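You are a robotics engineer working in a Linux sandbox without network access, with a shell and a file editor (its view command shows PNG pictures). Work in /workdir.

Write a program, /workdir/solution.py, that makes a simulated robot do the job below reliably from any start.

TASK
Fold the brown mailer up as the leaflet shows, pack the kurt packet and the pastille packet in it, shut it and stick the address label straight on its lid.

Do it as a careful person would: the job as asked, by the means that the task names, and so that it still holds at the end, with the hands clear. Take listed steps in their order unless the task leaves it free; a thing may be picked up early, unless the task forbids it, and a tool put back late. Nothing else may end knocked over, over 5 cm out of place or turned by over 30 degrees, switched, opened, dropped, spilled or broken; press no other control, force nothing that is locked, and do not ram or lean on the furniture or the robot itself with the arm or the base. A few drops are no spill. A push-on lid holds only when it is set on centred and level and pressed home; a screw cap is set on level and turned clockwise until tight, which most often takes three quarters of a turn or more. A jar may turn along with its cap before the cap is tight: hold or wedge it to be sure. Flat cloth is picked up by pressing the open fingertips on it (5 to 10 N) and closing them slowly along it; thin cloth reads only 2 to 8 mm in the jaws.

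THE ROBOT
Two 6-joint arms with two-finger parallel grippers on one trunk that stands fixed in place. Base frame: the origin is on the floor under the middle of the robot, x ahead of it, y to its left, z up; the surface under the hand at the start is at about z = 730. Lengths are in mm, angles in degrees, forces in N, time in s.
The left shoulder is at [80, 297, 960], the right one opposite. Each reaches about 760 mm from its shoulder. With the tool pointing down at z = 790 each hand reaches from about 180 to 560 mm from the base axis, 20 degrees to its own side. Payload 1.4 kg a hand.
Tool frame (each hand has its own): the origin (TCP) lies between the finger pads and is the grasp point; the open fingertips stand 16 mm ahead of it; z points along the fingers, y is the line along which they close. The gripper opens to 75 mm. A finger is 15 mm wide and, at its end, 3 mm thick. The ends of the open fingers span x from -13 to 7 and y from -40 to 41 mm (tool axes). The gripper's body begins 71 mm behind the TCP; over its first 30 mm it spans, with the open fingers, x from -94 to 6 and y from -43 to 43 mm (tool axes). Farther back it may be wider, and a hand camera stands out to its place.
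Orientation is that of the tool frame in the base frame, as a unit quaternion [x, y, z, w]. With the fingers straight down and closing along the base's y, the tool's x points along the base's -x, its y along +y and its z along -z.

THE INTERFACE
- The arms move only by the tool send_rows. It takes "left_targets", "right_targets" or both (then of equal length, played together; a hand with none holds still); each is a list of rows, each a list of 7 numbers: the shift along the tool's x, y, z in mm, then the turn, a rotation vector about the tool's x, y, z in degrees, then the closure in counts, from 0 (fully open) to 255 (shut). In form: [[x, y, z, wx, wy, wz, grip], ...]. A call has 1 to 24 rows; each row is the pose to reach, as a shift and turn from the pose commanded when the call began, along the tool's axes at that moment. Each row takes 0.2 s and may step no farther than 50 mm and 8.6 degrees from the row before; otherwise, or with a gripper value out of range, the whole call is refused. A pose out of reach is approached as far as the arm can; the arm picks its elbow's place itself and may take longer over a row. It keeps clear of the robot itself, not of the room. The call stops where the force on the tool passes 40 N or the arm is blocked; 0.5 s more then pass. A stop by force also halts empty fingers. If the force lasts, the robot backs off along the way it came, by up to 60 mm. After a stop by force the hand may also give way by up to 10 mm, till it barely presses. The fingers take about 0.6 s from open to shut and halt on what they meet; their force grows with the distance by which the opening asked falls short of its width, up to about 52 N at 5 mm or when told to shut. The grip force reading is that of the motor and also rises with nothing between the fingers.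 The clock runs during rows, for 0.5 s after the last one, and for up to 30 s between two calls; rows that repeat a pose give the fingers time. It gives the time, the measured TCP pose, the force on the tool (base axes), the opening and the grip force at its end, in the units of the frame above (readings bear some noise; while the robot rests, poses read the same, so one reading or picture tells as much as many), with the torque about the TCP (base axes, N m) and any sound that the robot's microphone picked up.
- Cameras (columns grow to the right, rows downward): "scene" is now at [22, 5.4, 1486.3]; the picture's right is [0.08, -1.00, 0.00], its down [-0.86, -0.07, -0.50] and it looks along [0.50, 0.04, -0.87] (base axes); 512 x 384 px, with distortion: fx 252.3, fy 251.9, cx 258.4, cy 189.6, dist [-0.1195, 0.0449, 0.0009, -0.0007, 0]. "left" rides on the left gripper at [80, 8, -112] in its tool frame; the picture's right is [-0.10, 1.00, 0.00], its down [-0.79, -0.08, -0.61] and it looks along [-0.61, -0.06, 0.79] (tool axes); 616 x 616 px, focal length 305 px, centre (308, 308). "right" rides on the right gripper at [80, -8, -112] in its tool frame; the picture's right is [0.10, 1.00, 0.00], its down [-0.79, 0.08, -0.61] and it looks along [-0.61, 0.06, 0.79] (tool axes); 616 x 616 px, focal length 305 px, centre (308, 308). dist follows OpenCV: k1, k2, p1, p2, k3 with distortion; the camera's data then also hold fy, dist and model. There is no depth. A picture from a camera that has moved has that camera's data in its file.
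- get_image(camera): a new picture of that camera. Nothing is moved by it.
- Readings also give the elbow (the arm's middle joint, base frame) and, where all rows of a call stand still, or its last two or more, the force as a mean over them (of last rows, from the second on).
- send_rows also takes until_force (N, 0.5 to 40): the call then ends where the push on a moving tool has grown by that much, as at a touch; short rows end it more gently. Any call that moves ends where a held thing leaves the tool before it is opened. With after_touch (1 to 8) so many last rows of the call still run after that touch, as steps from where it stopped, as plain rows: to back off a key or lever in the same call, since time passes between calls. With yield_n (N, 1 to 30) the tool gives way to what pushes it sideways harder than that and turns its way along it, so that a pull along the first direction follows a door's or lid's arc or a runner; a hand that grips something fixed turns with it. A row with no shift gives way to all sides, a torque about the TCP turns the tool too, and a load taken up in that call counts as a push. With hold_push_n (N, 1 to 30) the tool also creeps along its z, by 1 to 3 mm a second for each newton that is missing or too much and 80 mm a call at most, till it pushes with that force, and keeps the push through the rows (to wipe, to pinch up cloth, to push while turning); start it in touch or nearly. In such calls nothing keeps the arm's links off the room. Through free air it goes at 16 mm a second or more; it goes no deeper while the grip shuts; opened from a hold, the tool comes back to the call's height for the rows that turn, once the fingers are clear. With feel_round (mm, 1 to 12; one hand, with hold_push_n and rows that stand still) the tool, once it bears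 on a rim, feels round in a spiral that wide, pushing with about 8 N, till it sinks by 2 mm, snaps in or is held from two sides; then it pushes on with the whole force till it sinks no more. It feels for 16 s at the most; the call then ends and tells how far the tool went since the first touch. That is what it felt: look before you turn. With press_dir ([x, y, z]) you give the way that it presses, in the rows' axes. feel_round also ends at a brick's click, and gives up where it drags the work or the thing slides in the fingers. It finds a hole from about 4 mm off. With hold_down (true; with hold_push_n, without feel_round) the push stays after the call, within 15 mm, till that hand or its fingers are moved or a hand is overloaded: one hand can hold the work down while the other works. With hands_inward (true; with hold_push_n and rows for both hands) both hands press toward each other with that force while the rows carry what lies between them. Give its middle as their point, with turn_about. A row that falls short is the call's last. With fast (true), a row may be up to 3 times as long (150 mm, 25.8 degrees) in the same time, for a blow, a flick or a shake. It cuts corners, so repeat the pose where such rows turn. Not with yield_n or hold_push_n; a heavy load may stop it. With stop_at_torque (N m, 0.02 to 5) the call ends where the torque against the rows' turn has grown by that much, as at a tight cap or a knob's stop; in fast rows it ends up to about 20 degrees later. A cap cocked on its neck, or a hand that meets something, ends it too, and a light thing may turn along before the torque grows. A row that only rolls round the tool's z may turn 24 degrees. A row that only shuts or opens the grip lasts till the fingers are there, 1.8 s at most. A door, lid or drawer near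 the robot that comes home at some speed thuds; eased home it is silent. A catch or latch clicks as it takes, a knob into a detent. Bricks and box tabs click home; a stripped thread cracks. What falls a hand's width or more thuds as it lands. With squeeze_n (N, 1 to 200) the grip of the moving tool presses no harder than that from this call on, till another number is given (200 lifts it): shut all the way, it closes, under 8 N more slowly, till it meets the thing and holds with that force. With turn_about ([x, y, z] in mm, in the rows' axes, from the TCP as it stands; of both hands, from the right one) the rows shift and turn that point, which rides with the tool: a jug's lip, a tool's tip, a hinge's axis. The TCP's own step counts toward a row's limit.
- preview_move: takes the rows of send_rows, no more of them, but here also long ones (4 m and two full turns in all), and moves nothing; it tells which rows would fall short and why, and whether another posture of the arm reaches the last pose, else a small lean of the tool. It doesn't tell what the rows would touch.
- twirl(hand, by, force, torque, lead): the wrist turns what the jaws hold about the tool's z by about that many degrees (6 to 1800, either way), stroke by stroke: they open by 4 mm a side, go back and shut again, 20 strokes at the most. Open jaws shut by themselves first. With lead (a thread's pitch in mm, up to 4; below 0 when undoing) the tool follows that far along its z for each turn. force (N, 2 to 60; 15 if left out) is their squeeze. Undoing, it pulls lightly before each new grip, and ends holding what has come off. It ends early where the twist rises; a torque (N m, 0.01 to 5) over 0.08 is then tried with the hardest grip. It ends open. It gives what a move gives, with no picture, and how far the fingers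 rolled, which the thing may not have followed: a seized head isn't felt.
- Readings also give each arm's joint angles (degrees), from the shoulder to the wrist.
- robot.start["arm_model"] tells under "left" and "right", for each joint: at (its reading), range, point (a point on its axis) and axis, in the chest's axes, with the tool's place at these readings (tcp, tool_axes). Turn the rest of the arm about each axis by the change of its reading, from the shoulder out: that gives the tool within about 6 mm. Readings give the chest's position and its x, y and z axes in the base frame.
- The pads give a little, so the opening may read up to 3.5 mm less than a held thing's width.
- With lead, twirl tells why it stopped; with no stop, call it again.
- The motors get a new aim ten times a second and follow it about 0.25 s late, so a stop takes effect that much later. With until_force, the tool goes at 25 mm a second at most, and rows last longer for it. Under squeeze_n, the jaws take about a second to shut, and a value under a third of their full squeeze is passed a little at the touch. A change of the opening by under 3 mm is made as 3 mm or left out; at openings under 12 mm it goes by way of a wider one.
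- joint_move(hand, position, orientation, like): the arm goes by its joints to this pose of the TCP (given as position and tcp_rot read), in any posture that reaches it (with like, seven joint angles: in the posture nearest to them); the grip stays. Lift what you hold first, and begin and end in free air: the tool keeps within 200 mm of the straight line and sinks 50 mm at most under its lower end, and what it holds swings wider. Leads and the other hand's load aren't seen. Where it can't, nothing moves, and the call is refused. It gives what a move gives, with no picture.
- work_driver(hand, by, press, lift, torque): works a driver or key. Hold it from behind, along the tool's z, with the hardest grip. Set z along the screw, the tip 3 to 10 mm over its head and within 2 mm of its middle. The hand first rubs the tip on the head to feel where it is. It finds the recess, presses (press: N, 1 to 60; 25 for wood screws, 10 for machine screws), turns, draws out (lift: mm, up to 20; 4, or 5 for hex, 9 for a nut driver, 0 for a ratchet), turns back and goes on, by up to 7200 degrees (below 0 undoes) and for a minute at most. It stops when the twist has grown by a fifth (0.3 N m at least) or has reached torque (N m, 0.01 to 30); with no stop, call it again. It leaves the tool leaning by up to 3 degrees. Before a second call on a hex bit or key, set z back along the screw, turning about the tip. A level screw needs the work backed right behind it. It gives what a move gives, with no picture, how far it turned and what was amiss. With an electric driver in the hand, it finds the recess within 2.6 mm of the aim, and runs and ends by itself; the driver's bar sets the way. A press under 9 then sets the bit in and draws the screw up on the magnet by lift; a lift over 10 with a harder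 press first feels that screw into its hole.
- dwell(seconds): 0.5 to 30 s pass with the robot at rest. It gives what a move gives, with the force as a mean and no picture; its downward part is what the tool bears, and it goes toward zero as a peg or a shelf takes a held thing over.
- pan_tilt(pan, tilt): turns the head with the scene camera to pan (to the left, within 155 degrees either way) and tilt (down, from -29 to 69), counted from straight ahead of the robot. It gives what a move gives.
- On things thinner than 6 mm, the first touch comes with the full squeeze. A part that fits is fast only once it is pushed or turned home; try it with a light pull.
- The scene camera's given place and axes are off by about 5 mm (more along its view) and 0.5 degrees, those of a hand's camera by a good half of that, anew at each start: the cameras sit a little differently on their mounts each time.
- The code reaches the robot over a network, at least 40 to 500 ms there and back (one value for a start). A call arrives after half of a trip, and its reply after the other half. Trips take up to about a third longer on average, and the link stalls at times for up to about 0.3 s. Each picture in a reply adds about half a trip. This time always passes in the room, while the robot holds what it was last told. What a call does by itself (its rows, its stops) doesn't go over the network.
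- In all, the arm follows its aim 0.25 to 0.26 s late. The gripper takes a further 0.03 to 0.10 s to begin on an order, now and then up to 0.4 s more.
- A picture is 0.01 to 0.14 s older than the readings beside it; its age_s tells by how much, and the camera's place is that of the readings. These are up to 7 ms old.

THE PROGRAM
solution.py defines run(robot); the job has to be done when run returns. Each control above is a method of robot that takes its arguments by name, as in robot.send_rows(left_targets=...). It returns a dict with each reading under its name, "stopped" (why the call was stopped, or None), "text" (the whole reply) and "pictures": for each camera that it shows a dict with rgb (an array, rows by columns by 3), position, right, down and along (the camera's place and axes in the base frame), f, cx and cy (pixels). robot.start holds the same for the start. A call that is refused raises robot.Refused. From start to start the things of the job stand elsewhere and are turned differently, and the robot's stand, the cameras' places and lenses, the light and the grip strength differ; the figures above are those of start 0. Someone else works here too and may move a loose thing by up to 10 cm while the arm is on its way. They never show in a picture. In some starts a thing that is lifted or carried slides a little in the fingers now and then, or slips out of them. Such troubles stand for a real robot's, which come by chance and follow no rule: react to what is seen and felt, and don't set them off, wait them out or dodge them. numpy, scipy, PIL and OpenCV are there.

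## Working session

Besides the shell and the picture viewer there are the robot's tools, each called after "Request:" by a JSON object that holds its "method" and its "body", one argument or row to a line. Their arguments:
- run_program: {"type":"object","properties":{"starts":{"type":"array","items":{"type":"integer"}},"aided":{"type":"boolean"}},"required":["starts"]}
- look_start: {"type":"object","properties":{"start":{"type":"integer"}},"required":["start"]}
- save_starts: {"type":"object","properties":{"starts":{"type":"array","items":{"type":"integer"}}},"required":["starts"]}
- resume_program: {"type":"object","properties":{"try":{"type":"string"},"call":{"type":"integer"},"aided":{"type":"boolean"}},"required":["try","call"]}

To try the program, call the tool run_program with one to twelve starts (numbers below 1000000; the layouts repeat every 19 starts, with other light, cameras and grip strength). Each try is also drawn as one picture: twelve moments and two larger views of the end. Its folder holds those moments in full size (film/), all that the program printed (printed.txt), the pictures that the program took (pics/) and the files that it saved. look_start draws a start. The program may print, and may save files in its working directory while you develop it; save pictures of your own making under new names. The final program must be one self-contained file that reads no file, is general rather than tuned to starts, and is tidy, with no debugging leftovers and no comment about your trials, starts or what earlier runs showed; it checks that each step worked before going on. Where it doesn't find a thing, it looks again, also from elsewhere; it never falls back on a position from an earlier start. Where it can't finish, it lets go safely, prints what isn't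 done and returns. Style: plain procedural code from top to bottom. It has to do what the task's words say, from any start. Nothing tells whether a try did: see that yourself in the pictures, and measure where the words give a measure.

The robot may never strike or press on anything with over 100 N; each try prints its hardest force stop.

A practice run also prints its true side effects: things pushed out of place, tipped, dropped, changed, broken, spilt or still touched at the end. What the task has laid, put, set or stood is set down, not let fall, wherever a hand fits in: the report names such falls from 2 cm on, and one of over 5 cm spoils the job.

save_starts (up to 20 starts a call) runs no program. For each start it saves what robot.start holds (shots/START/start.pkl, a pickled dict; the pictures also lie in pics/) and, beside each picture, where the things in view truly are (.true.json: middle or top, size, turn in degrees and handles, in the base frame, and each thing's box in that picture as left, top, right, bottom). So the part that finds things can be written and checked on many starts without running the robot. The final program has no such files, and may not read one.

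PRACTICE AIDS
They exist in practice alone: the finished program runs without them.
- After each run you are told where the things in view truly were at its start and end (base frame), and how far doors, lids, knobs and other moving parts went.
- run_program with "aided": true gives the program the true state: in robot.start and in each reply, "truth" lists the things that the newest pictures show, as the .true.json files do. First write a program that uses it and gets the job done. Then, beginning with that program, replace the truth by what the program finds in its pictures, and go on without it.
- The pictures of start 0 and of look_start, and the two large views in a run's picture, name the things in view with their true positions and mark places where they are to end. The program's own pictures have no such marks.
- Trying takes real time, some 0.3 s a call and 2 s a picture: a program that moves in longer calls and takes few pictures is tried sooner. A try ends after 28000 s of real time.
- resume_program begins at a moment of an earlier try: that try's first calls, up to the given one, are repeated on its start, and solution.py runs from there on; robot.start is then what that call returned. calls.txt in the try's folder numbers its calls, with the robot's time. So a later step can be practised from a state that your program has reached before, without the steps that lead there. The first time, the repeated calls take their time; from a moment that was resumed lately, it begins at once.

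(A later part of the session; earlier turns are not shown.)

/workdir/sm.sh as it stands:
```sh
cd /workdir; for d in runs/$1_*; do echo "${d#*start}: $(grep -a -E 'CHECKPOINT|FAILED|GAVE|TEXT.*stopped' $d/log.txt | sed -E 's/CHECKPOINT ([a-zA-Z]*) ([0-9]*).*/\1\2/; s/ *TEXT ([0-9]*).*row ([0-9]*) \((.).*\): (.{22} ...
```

```bash
cd /workdir; sh sm.sh 074; wc -l src/*.py
```

```text
251: ready147 front203 back235 carry254 sideR302 shift317 STOP333r ! an arm met something ! {left front ear: 86, left back ear: 1} sideL377 lockL421 lockR461 pack519 wings552 shut612 label683 clear686 
253: ready208 front269 back304 carry326 sideR379 shift397 sideL450 STOP489l lockL528 lockR569 pack627 wings678 STOP729r ! an arm met something ! {lid: 24} STOP829l GAVE UP the mailer would not slide into place 840.1 None 
254: ready116 front170 back198 carry216 sideR259 shift273 STOP287r ! an arm met something ! {left front ear: 88, left back ear: 1} sideL327 lockL368 lockR405 pack472 wings502 STOP538r shut558 label619 clear622 
255: ready139 front195 back226 carry245 sideR292 shift307 sideL354 lockL411 STOP437r lockR455 pack505 wings538 shut596 label677 clear680 
256: STOP66r ready128 front180 back209 carry227 sideR270 shift284 sideL328 lockL369 STOP392r lockR407 pack465 wings496 shut547 label619 clear622 
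258: ready122 front177 back208 carry227 sideR274 shift289 sideL335 lockL379 lockR417 pack469 wings501 STOP539r shut561 label627 clear631 
259: ready134 front188 back217 carry236 sideR295 shift310 sideL355 STOP388l lockL421 lockR457 pack508 wings540 STOP577r shut600 label665 clear668 
262: ready200 front274 back306 ! stage an arm met something on its way GAVE UP an arm met something on its way 392.3 None 
264: ready127 front186 back220 carry240 sideR290 shift307 ! an arm met something on its way ! {left front ear: 87, left back ear: 0} ! {left front ear: 7, left back ear: 87} ! an arm met something on its way ! {left front ear: -5, left back ear: 87} GAVE UP an ear stays out 347.6 None 
267: ready147 front202 back232 carry251 sideR297 shift312 sideL357 ! lock ! the left hand missed its grip ! lock ! the right hand missed its grip ! lock ! the left hand missed its grip ! lock ! the right hand missed its grip ! lock GAVE UP a side wall would not lock 545.4 None 
271: ready121 front178 back210 carry231 sideR294 shift310 sideL358 lockL403 lockR444 STOP506l STOP508l STOP510l STOP514l STOP552l STOP554l STOP557l STOP561l STOP601l STOP603l STOP605l STOP608l pack681 wings715 STOP761r ! an arm met something ! {lid: 26} GAVE UP the mailer would not slide into place 829.5 None 
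276: ready180 front245 back283 carry306 sideR381 shift400 sideL456 lockL507 ! an arm met something on its way ! lock ! the left hand missed its grip ! lock ! the left hand missed its grip ! lock ! the left hand missed its grip ! lock ! the left hand missed its grip ! lock GAVE UP a side wall would not lock 642.6 None 
   425 src/a_arm.py
    85 src/b_model.py
   166 src/c_see.py
   180 src/d_calib.py
   177 src/dev.py
   108 src/e_things.py
   310 src/f_drag.py
   467 src/g_fold.py
   222 src/h_pack.py
   101 src/i_label.py
   146 src/j_run.py
  2387 total
```

```bash
cd /workdir; cat src/g_fold.py
```

```text
# ---------------------------------------------------------------- creasing

def pin(p, R, load=10):
    """Holds the mailer down with shut fingertips."""
    p = touching(p, R)
    return [way(p + z * UP, R) for z in (10, 4, 0)] + [way(p, R, -press * UP) for press in (2, (2 * load + 6) / 5, (4 * load + 2) / 5, load, load)]


def unpin(h, rise=15):
    at_rest = stay(h, force=(0, 0, 0))
    return [stay(h, force=S.arm[h].force / 2), at_rest, way(at_rest.p + 12 * UP, at_rest.R), way(at_rest.p + rise * UP, at_rest.R, step=45)]


def outward(name):
    return along(*PANELS[name].out)


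def finger(R, out, opening):
    """The inner corner of the end of the finger on that side."""
    return vec(4.5, np.sign(R[:, 1] @ out) * opening / 2, 16)


def swung(name, edge, angle, reach=1.0, under=0.0):
    """A point of a panel, a share of the way from its crease to the given edge, with the panel at this angle."""
    panel, edge = PANELS[name], vec(*edge, CARD / 2)
    p = edge - panel.out * ((edge - panel.crease) @ panel.out) * (1 - reach) - under * UP
    return on_panel(name, p, **{name: angle})


def pry_tuck(x, press):
    """Raises the tuck's edge by friction, far enough for it to stay off the table; False if the finger lost the edge."""
    out, held, holding = outward('tuck'), at(0, 20, CARD), slanted(outward('front'), 35, 12)
    R, start = slanted(out, 12), at(x, 308, 0.5)
    fly({'left': route('left', start + 7 * out + 22 * UP, R, opening=45, point=finger(R, out, 45), over=TABLE + 100),
         'right': route('right', held + 24 * UP, holding, opening=0, over=TABLE + 100)})
    against = pin(held, holding, 12)
    move({'left': [way(start + 7 * out + z * UP, R) for z in (10, 4, 0)] + [way(start + 7 * out, R, -3 * UP, hold=2)], 'right': against})
    floor = np.clip(where('left')[2] - start[2], -5, 5) * UP
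    acting = [way(start + floor + gap * out, R, -press * UP - push * out)
              for gap, push in ((4, 2), (2, 3.5), (0, 4.5), (0, 5.5), (0, 6.3), (0, 7), (0, 7.5), (0, 8), (0, 8), (0, 8))]

    def edge(lid):
        return on_panel('tuck', (x, 308, 1), back=min(lid, 9), lid=lid, tuck=min(lid / 4, 4)) + floor

    for a in (0, 0, 0.15, 0.3, 0.6, 1, 1.4, 2, 2.7, 3.5, 4.5, 5.5, 6.5, 7.7, 9, 11, 13, 15, 17, 19, 21, 23, 24, 24):
        radial = unit(edge(a) - on_panel('lid', (x, 127, 1), back=min(a, 9)))
        acting.append(way(edge(a), R, -8 * radial + min(1.3, a / 6) * np.cross(along(1, 0, 0), radial)))
    move({'left': acting, 'right': [way(against[-1].p, holding, -12 * UP + max(0, -w.force @ out - 2.5) * out) for w in acting]})
    overrun = (edge(24) - where('left')) @ radial;say('  overrun',overrun.round())
    move({'left': [way(edge(18), R, -4 * radial), way(edge(12), R, -1 * radial), way(edge(7) + 8 * out, R), way(edge(6) + 30 * out, R)],
          'right': [way(against[-1].p, holding, -12 * UP + push * out) for push in (1, 0)]})
    return overrun < 20


def break_back():
    """Gets a finger under the raised tuck and lifts it till the back wall's crease gives."""
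    out = outward('tuck')
    R = slanted(out, 45, 10)
    edge = on_panel('tuck', (0, 308, 0), back=1, lid=6, tuck=1) if S.box['lid'] < 3 else on_panel('tuck', (0, 308, 0))
    below = edge - min(20, 0.5 * (edge[2] - TABLE)) * UP
    ways = [way(below + 27 * out + 28 * UP, R, opening=75, point=finger(R, out, 75), swing=8), way(below + 17 * out + 7 * UP, R),
            way(below + 10 * out, R, hold=1), way(below - 5 * out, R, step=8), way(below - 25 * out + 8 * UP, R, 0.5 * UP, step=10)]
    for a in (9, 14, 20, 27, 34, 41, 48, 48, 48, 36, 24, 14):
        ways.append(way(on_panel('tuck', (0, 280, 0), back=max(a, S.box['back']), lid=8, tuck=0), R, 1.2 * UP))
    move({'left': ways + [way(ways[-1].p + 50 * out, R), way(ways[-1].p + 50 * out + 30 * UP, R, opening=0, point=TIP)]})


def tuck_height():
    return on_panel('tuck', (0, 308, 0))[2] - TABLE


def lift_lid_end(least):
    """Creases the blank's back so far that the tuck stands this high off the table."""
    out = outward('tuck')
    for x, press in ((0, 1.8), (-25, 2.6), (25, 1.3), (0, 2.2), (-25, 3.2), (25, 1.8), (0, 2.6), (0, 1.5)):
        try:
            if tuck_height() > 13:
                R, held, holding = slanted(out, 45, 10), at(0, 20, CARD), slanted(-out, 35, 12)
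                fly({'left': route('left', at(0, 365, 90), R, opening=75, over=TABLE + 130),
                     'right': route('right', held + 24 * UP, holding, opening=0, over=TABLE + 100)})
                move({'right': pin(held, holding, 12)})
                break_back()
            elif pry_tuck(x, press):
                break_back()
            move({'right': unpin('right', 60)})
        except Stopped:
            recover()
        look({'back': 12, 'lid': 6}, {'back': 1, 'lid': 3}, x=10, y=10)
        if tuck_height() > least:
            return
        if not is_at(S.first_place, 2) and tuck_height() < 35:
            drag_blank(S.first_place)
    raise GiveUp('the lid could not be lifted off the table')


def beside(h, name, edge, backward):
    """The route that lays an open finger next to a flat panel's edge."""
    out = outward(name)
    R, p = slanted(out, 45, backward), swung(name, edge, 0) + 14 * out + (5.5 + backward / 6) * UP
    return route(h, p + 20 * UP, R, opening=75, point=finger(R, out, 75), over=TABLE + 100) + [way(p + 6 * UP, R), way(p, R)]


def slip_under(h, name, far=34):
    now, out = stay(h), outward(name)
    move({h: [way(now.p - 18 * out + UP, now.R, step=9), way(now.p - far * out + 5 * UP, now.R, step=9, hold=1)]})


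def felt_angle(h, name):
    """The angle round a panel's crease at which the fingertip stands."""
    panel = PANELS[name]
    p = apply(inverse(frames(S.box)[panel.parent]), where(h)) - panel.crease
    return np.degrees(np.arctan2(p[2], p @ panel.out))


def raise_front():
    """Tips the blank by pressing its lid down, gets a finger under the front wall and bends it over."""
    out, edge, holding = outward('front'), (30, -126.3), slanted(outward('back'), 35, 12)
    fly({'left': route('left', on_panel('lid', (0, 215, 30)), holding, opening=0, over=TABLE + 130), 'right': beside('right', 'front', edge, 10)})
    move({'left': [way(at(0, 215, 25), holding, step=15)] + pin(at(0, 215, CARD), holding, 4)})
    slip_under('right', 'front')
    move({'left': unpin('left', 25) + [way(at(0, 205, 90), holding, step=20), way(at(30, 8, 60), holding, step=45), way(at(30, 8, 25), holding)]
          + pin(at(30, 8, CARD), holding, 14)})
    R = stay('right').R

    def at_angle(a, push):
        return way(swung('front', edge, a, 0.82, 1.5), R, frames({**S.box, 'front': a})['front'][:3, 2] * push)

    ways = [way(stay('right').p, R, 1.75 * (UP - out), opening=w, point=finger(R, out, w)) for w in (59, 42, 26)]
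    ways += [at_angle(a, push) for a, push in ((22, 4.2), (30, 5.6), (40, 7), (50, 7))]
    for push in (7, 9, 11):
        move({'right': ways + [at_angle(55, push)] * 2})
        ways = [];say('  felt',felt_angle('right', 'front').round())
        if felt_angle('right', 'front') > 58:
            break
    ways = [at_angle(a, np.interp(a, (90, 135), (4.5, 7))) for a in (70, 81, 92, 103, 114, 125, 136, 136, 136)]
    ways += [at_angle(a, push) for a, push in ((120, 2.8), (104, 0.7), (88, 0), (72, 0), (58, 0))]
    move({'right': ways + [way(ways[-1].p + 30 * (out + UP), R), way(ways[-1].p + 30 * out + 70 * UP, R)]})
    move({'left': unpin('left', 90)})


def stand_lid_up():
    """Pinches the tuck and swings lid and back wall up together, keeping them taut."""
    out, start = outward('back'), dict(S.box)
    held, holding = at(0, 10, CARD), slanted(-out, 22, 12)

    def on_tuck(back, y=274.0, push=0.0, pull=0.0, **more):
        left = np.interp(back, (start['back'], 60), (1, 0))
        bends = {'back': back, 'lid': start['lid'] * left - 4 * (1 - left), 'tuck': start['tuck'] * left}
        T = frames({**S.box, **bends})['tuck']
        R = slanted(out, min(66, 90 - sum(bends.values())), np.interp(S.box['y'], (-10, 90), (20, 42)))
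        return way(apply(T, (-5, y, CARD / 2)), R, push * T[:3, 2] + pull * T[:3, 1], swing=8.3, step=45, **more)

    first = on_tuck(start['back'], 335)
    fly({'left': route('left', first.p, first.R, opening=60, over=TABLE + 150),
         'right': route('right', held + 24 * UP, holding, opening=0, over=TABLE + 100)})
    ways = [on_tuck(start['back'], 305), on_tuck(start['back'], hold=1), on_tuck(start['back'], opening=0, hold=3)]
    move({'left': ways, 'right': pin(held, holding, 14)})
    check_grip('left', CARD)
    ways = [on_tuck(a, push=1.8, pull=np.interp(a, (45, 70), (3.5, 0))) for a in np.r_[start['back'] + 2, np.arange(start['back'] + 6, 98, 7), 98]]
    ways += [on_tuck(a) for a in (90, 78, 66, 56)]
    move({'left': ways + [on_tuck(52, opening=60, hold=2), on_tuck(52, 310), on_tuck(52, 345)]})
    move({'right': unpin('right', 60)})


def raise_back():
    """Bends the back wall far over with shut fingertips, so that it stays well up."""
    out, start = outward('back'), S.box['back']
    backward = np.interp(S.box['y'], (-10, 90), (20, 36))
    R, held, holding = slanted(out, 63, backward), at(0, -18, CARD), slanted(-out, 18, 12)

    def behind(back, push=0.0):
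        T = frames({**S.box, 'back': back})['back']
        return way(apply(T, (0, 114, -4)), slanted(out, np.interp(back, (55, 90), (63, 52)), backward), push * T[:3, 2], step=45)

    fly({'left': [way(at(0, 320, 170), stay('left').R, opening=0, step=45), way(at(0, 300, 70), R, step=45, swing=14), way(at(0, 220, 30), R, step=45)],
         'right': route('right', held + 24 * UP, holding, opening=0)})
    ways = [way(at(0, y, z), R) for y, z in ((200, 24), (180, 20), (165, 18), (150, 16), (140, 16), (130, 16), (121, 17), (113, 18))]
    ways += [behind(a, np.interp(a, (start, 110, 126), (1, 4.2, 7.5))) for a in np.r_[np.linspace(start + 4, 126, 9), 126, 126]]
    ways += [behind(a, push) for a, push in ((112, 3), (95, 1), (75, 0), (55, 0))]
    against = pin(held, holding, 14)
    against += [way(against[-1].p, holding, against[-1].force + max(0, -w.force @ out - 3) * out) for w in ways[8:]]
    move({'left': ways + [way(at(0, 170, 60), R), way(at(0, 290, 150), R, step=45)], 'right': against})
    move({'right': unpin('right', 90)})


def ready(h):
    """The route to a place beside the mailer from which the hand's camera sees it."""
    return route(h, at(200 * ACROSS[h], -30, 150), slanted(outward(h + ' outer'), 20, 5), over=TABLE + 130)


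def front_grip(h, place=None, angle=85, x=35):
    """Where a hand pinches the upright front wall with the mailer at this place."""
    box = {**S.box, **dict(zip(PLACE, place_of(S.box) if place is None else place)), 'front': angle}
    return apply(frames(box)['front'], (x * ACROSS[h], -104, CARD / 2)), rz(box['yaw']) @ rx(85 - angle) @ rz(90 - 90 * SIDE[h]) @ ry(-23) @ DOWN


def take_front(h, others, **grip):
    """Pinches the front wall and draws it upright; a second try reaches for a wall that leans farther out."""
    p, R = front_grip(h, **grip)
    for out, dip in ((12, 2), (22, 15)):
        start = p + out * outward('front') - dip * UP
        fly({h: route(h, start + (45 + dip) * UP, R, opening=70, over=TABLE + 135), **others})
        move({h: [way(start + 15 * UP, R), way(start, R, hold=1), way(p, R, opening=0, hold=3)]})
        if holds(h, CARD):
            return
        move({h: [way(p, R, opening=30, hold=1), way(p + 50 * UP, R)]})
        others = {}
    raise Stopped('the front wall was missed')


def leave_front(h, p, spring=6, opening=50):
    R, aside = stay(h).R, p + spring * outward('front')
    return [way(p, R), way(aside, R, opening=opening, hold=2), way(aside - 60 * R[:, 2] + 12 * own_side(h), R)]


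def slide_to(h, goal):
    """Takes the mailer by its front wall and slides it to another place."""
    take_front(h, {OTHER[h]: ready(OTHER[h])} if abs(wrap(goal[2] - S.box['yaw'])) < 30 else {}, angle=90, x=55)
    path = best_path(outline(S.box), place_of(S.box), goal, held=True)
    length = max(abs(path[-1, 2] - path[0, 2]) / 6, np.linalg.norm(path[-1, :2] - path[0, :2]) / 20)
    places = [[np.interp(t, np.linspace(0, 1, len(path)), c) for c in path.T] for t in eased(length, 1)]
    move({h: [way(*front_grip(h, place, 90, 55), step=45, swing=8.3) for place in places + places[-1:]]})
    S.box.update(zip(PLACE, goal))
    move({h: leave_front(h, stay(h).p, 9)})
    fly({h: ready(h) for h in SIDE})


def bring_to(h, goal):
    """Slides the mailer to this place till a look shows it there."""
    for _ in range(4):
        before = dict(zip(PLACE, place_of(S.box)))
        try:
            slide_to(h, goal)
        except Stopped:
            recover()
        look({**dict(zip(PLACE, goal)), 'front': 69}, before, x=12, y=12, yaw=6)
        if is_at(goal, 1.3):
            return
    raise GiveUp('the mailer would not slide into place')


def carry_round():
    """Turns the mailer so that its sides point to the two arms."""
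    R = front_grip('left')[1]
    fly({'right': rest('right'), 'left': [way(at(0, 290, 150), stay('left').R), way(at(-20, 280, 255), R, step=45, swing=14),
                                          way(at(-35, 170, 255), R, step=60), way(at(-35, -40, 130), R, step=70)]})
    bring_to('left', S.place_for['ears'])


def pushing(p, R, way_on):
    """Where the shut fingertips are when their end touches p on its way in this direction."""
    return p + 5.5 * R[:, 0] - way_on * (abs(way_on @ R) @ (8, 3, 0))


def ear_ways(h, wall):
    """Ways for shut fingertips that get behind an ear and bend it far in; its wall gives as it is pushed."""
    name, out, back = '%s %s ear' % (h, wall), outward(h + ' outer'), wall == 'back'
    ways = []
    for a, push in ((-40, 0), (-24, 0), (-8, 0.3), (8, 1.2), *((a, 2.1) for a in range(22, 62, 13)), *((a, 1.7) for a in range(75, 168, 14)),
                    (168, 2.5), (168, 2.5), (146, 0.5), (121, 0), (96, 0), (71, 0)):
        R = slanted(out, np.interp(a, (20, 90), (45, 30)), np.interp(a, (20, 110), (5, 15) if back else (14, 8)))
        T = frames({**S.box, name: a, wall: S.box[wall] + 8 * push * cos(a)})[name]
        p = apply(T, (ACROSS[h] * np.interp(a, (40, 100), (133, 140)), 93 if back else -89, 0))
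        ways.append(way(np.maximum(pushing(p, R, T[:3, 2]), touching(vec(p[0], p[1], TABLE + 7), R) * UP - (999, 999, 0)), R, push * T[:3, 2] * (1, 1, back)))
    return ways


def across(h, x, z, y=-10):
    """A point so far out toward this hand's side, and so high."""
    return at(ACROSS[h] * x, y, z)


def fold_ears(h):
    """Bends in those ears of a side that still stand out while the other hand holds the base down."""
    other, out = OTHER[h], outward(h + ' outer')
    held, holding = across(h, 15, CARD), slanted(-out, 25, 12)
    for k, wall in enumerate(wall for wall in ('front', 'back') if S.box['%s %s ear' % (h, wall)] < 74):
        ways = ear_ways(h, wall)
        first, R, aside = ways[0].p, ways[0].R, 45 * out + 12 * outward(wall)
        routes = {h: route(h, first + aside + 25 * UP, R, opening=0, over=TABLE + 120)}
        fly(routes if k else {**routes, other: route(other, held + 24 * UP, holding, opening=0, over=TABLE + 120)})
        ways = ([way(first + aside + 4 * UP, R, hold=1), way(first + aside - 25 * out + 2 * UP, R)] + ways
                + [way(ways[-1].p + 60 * UP + 15 * out, ways[-1].R)])
        S.ears=getattr(S,'ears',0)+(h=='right' and wall=='front');S.trace=2*(S.ears==2 and wall=='front' and h=='right')
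        move({h: ways} if k else {h: ways, other: pin(held, holding, 14)});S.trace=0
    move({other: unpin(other, 100)})
    fly({side: ready(side) for side in SIDE})


def raise_side(h):
    """Lifts the mailer by its front wall to get a finger under a side flap, sets it down and bends the flap upright."""
    other, outer, edge, out = OTHER[h], h + ' outer', (ACROSS[h] * 229.3, -10), outward(h + ' outer')
    take_front(other, {h: beside(h, outer, edge, 28)})
    p, R = front_grip(other)
    move({other: way(p + 42 * UP + 8 * outward('back'), R, step=15)})
    slip_under(h, outer, 28)
    under = stay(h)
    ways = [way(under.p, under.R, opening=w, point=finger(under.R, out, w)) for w in (68, 61, 54, 47, 40, 40, 40, 40)]
    for a, push in ((14, 1), (22, 1.7), *((a, 2) for a in range(32, 93, 10)), (98, 2), (98, 2), (85, 1), (70, 0.3), (55, 0), (40, 0), (28, 0)):
        ways.append(way(swung(outer, edge, a, 0.83, 1.5), under.R, push * (cos(a) * UP - sin(a) * out)))
    move({h: ways + [way(ways[-1].p + 50 * out + 15 * UP, under.R), way(ways[-1].p + 60 * out + 80 * UP, under.R)],
          other: [way(p + z * UP, R) for z in (24, 12, 6, 3, 0)] + [way(p, R, -press * UP) for press in (2, 5, 8)]})
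    move({other: [way(p, R, -3 * UP)] + leave_front(other, p)})


def hold_ends(h):
    """Pinches a back ear and bears down on it till the back wall is upright; the fingers then lie on the front ear and keep that wall up too."""
    other, name, start, out = OTHER[h], h + ' back ear', S.box['back'], outward(h + ' outer')
    backward = np.interp(reach_to(h, across(h, 95, 0, 60)), (455, 505), (6, 22))

    def on_ear(back, press=0.0, skew=0.0, above=0.0, **more):
        share = np.interp(back, (start, 90), (0, 1))
        skew *= min(1, 2 * share)
        p = on_panel(name, (ACROSS[h] * 146, 97, CARD / 2), **{'back': back, name: 88 + skew})
        R = rz(-0.4 * ACROSS[h] * skew) @ slanted(out, -2, backward + (58 - backward) * share)
        to_crease = unit(np.cross(out, np.cross(at(0, 64, 0) - p, out)))
        return way(p + above * UP, R, press * (0.8 * (1 - share) * (to_crease + UP) - UP), **more)

    first = on_ear(start, above=50)
    take_front(other, {h: route(h, first.p, first.R, opening=36, over=TABLE + 120)}, angle=90, x=63)
    move({h: [on_ear(start, above=15), on_ear(start, hold=1), on_ear(start, opening=0, hold=4)], other: stay(other, force=-3 * UP)}, squeeze_n=10)
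    check_grip(h, CARD)
    ways, angles = [on_ear(start, 4)], np.linspace(start, 92, 8)
    for skew in (5, 9, -4):
        move({h: ways + [on_ear(a, 8, skew) for a in angles] + [on_ear(92, 10, skew, hold=2)]}, snaps=1);say('  ends',skew,where(h)[2]-stay(h).p[2]);fine(other,'ends')
        if where(h)[2] > stay(h).p[2] + 0.5:
            break
        ways, angles = [on_ear(a, press, skew) for a, press in ((88, 5), (78, 2), (68, 2), (64, 3))], (64, 64, 72, 79, 86, 92)
    move({h: stay(h, hold=1), other: stay(other)}, squeeze_n=200)
    move({other: leave_front(other, stay(other).p, 0, 30)})
    S.box.update({'front': 88, 'back': 88, name: 90})


def roll_over(h, ease):
    """Pushes a side flap upright and over the ears with one finger, backs its wall with the other and pinches it shut."""
    other, outer, top, inner, out = OTHER[h], h + ' outer', h + ' top', h + ' inner', outward(h + ' outer')

    def straddle(wall, bend, inward, down, clear=0.0):
        first, y = min(0.75 * bend, 90), np.interp(bend, (110, 160), (10, 28))
        T = frames({**S.box, outer: wall, top: first, inner: bend - first})
        outside = apply(T[outer], (ACROSS[h] * 147, y, -np.interp(bend, (60, 100), (9, 0))))
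        inside = apply(T[inner], (ACROSS[h] * np.interp(bend, (50, 110), (197, 210)), y, -clear))
        span = inside - outside
        outward_lean = np.clip(np.degrees(np.arctan2(span[2], -span @ out)), 0, np.interp(wall, (30, 58), (40, 56)))
        R = slanted(out, outward_lean, np.interp(bend, (100, 160), (30, 48)))
        closing = R[:, 1] * np.sign(-R[:, 1] @ out)
        opening = span @ closing if bend > 40 else np.interp(wall, (50, 88), (30, 56))
        return way(inside - closing * opening / 2, R, -inward * out - down * UP, opening=min(75, opening), point=TIP, swing=8.3)

    bent = S.box[top] + S.box[inner]
    if bent < 60:
        steps = [(30, 0, 0, 0, 8), (44, 0, 0.1, -0.1), (58, 0, 0.6, -0.4), (72, 2, 1.2, -0.4), (84, 4, 1.8, -0.2), (91, 8, 3, 0.3),
                 (92, 20, 4.4, 1.6), (92, 32, 5, 3), (92, 44, 4.6, 4.1), (92, 56, 3.7, 4.6), (92, 68, 2.8, 4.4), *[(91, 80, 2, 4.2)] * 4, (91, 92, 1.7, 4)]
    else:
        steps = [(wall, min(bent, 104), push, 0, 14) for wall, push in ((35, 0), (50, 0.5), (62, 1.5), (74, 2.3), (84, 2.8), (91, 3), (91, 3))]
    steps += [(90, 104, 1.4, 4.5), (90, 116, 1.2, 5.8), (90, 126, 1, 7), (90, 134, 1, 7.5), (90, 142, 1, 7.5), (90, 150, 1, 7), (90, 162, 1.2, 5), (90, 174, 1.5, 3)]
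    ways = [straddle(*step) for step in steps]
    fly({h: route(h, ways[0].p + 45 * out + 25 * UP, ways[0].R, opening=ways[0].opening, over=TABLE + 150)})
    ways += [way(ways[-1].p, ways[-1].R, -3 * UP, opening=0, hold=2)]
    held = stay(other)
    easing = np.interp(np.arange(-len(ways), 0), (-15, -12), (0, 1)) * ease
    others = [way(held.p + 6 * e * UP, held.R, held.force * (1 - e) - 0.8 * (w.force @ out) * out) for e, w in zip(easing, ways)]
    move({h: ways, other: others}, snaps=3);fine(h,'roll')
    check_grip(h, 9)
    S.box.update({outer: 90, top: 85, inner: 93})


def drop_tabs(h, anew=False):
    """Keeps a light pinch on the rolled wall and presses on its ridge with the palm till the tabs click."""
    def pressing(press, backward=51, above=0.0, **more):
        return way(across(h, 95, 67 + above, -35), slanted(outward(h + ' outer'), -1, backward), -press * UP, point=PALM, **more)

    if anew:
        first = pressing(0, above=75)
        fly({h: route(h, first.p, first.R, opening=30, point=PALM)})
        move({h: [pressing(0, above=10), pressing(3, opening=0, hold=3)]})
    hardest = 19
    for squeeze in (4, 7, 3, 5):
        move({h: stay(h, hold=1)}, squeeze_n=squeeze);fine(h,'eased')
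        borne = go({h: [pressing(press) for press in (4, 9, 13, 16, hardest)] + [pressing(hardest, backward) for backward in (53, 55, 55)]}, snaps=2);fine(h,'pressed%d'%hardest);say(S.clicks,S.last[h+'_ft_force'])
        if S.clicks >= 2:
            go({h: [pressing(14, 55), pressing(hardest - 4, 55, opening=24, hold=2)]}, snaps=1);fine(h,'seated')
            break
        hardest += np.clip(33 - np.linalg.norm(S.last[h + '_ft_force']), 0, 4) if borne else -3
        move({h: [pressing(10, 55), pressing(3, 53), pressing(3)]}, snaps=1)
        move({h: pressing(3, hold=2)}, squeeze_n=200);fine(h,'again')
    move({h: [pressing(8, 55), pressing(3, 55, opening=24, hold=1), pressing(0, 55, 10), pressing(0, 55, 75)]}, snaps=1, squeeze_n=200);fine(h,'let go')


def take_side(h):
    """Pinches a rolled side wall."""
    R, p = slanted(outward(h + ' outer'), 0, 22), across(h, 95, 40)
    fly({h: route(h, p - 65 * R[:, 2], R, opening=40)})
    move({h: [way(p, R, step=20, hold=1), way(p, R, opening=0, hold=3)]})
    check_grip(h, 9)


def slide_by_side(goal, press):
    """Slides the mailer, pinched by its left wall, to this place and bears down on it there."""
    start, R, ways = place_of(S.box), stay('left').R, []
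    for t in eased(max(np.linalg.norm((goal - start)[:2]) / 20, abs(goal[2] - start[2]) / 5), 1):
        S.box.update(zip(PLACE, start + t * (goal - start)))
        ways.append(way(across('left', 95, 40), rz(t * (goal[2] - start[2])) @ R))
    move({'left': ways + [way(ways[-1].p, ways[-1].R, -share * press * UP) for share in (0, 0.4, 1)]})


def slide_between(goal):
    """Clamps the mailer's side walls between the shut fingertips and slides it to this place."""
    def clamp(h, push=0.0, clear=0.0):
        out = outward(h + ' outer')
        R = slanted(out, 35, 22)
        return way(pushing(across(h, 100 + clear, 30 + clear / 2, -25), R, -out), R, -push * out, point=TIP)

    start = place_of(S.box)
    fly({h: route(h, clamp(h, clear=40).p, clamp(h).R, opening=0, over=TABLE + 130) for h in SIDE})
    ways = {h: [clamp(h, clear=clear) for clear in (25, 12, 4, 0)] + [clamp(h, push) for push in (2.5, 5)] for h in SIDE}
    for t in eased(max(np.linalg.norm((goal - start)[:2]) / 15, abs(goal[2] - start[2]) / 4), 1):
        S.box.update(zip(PLACE, start + t * (goal - start)))
        for h in SIDE:
            ways[h].append(clamp(h, 5))
    move({h: ways[h] + [clamp(h, push) for push in (5, 2, 0)] + [clamp(h, clear=clear) for clear in (12, 40)] for h in SIDE})
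    fly({h: ready(h) for h in SIDE})


def square_up(goal):
    """Slides the walled mailer back to this place if it has strayed."""
    for _ in range(3):
        if is_at(goal, 1.2):
            return
        before = dict(zip(PLACE, place_of(S.box)));say('  square up',before,goal)
        try:
            slide_between(goal)
        except Stopped:
            recover()
        look(dict(zip(PLACE, goal)), before, x=10, y=10, yaw=5)
    if not is_at(goal, 2.5):
        raise GiveUp('the mailer would not slide into place')


def lock_side(h):
    S.clicks = 0
    roll_over(h, h == 'left')
    drop_tabs(h)


def lock_left_side():
    hold_ends('right');S.only='^[FB]|^[oit]L';brief('held')
    lock_side('left')
    held = stay('right')
    move({'right': [way(held.p, held.R, opening=30, hold=2)] + [way(held.p - 50 * held.R[:, 2] + z * UP, held.R) for z in (25, 90)]})
    fly({h: ready(h) for h in SIDE})
    S.box.update(front=87, back=89)


def lock_right_side():
    """Takes the mailer by its rolled side to where the other side has room, and from there to its place for packing."""
    take_side('left')
    slide_by_side(S.place_for['right'], 10)
    look(x=8, y=8, yaw=4, holding=True)
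    lock_side('right')
    fly({'right': route('right', vec(410, -170, TABLE + 160), slanted(own_side('right'), 20, 5), over=TABLE + 130)})
    slide_by_side(PACKING_PLACE, 0)
    held = stay('left')
    move({'left': [way(held.p, held.R, opening=36, hold=2), way(held.p - 75 * held.R[:, 2], held.R)]})
    fly({h: ready(h) for h in SIDE})
```

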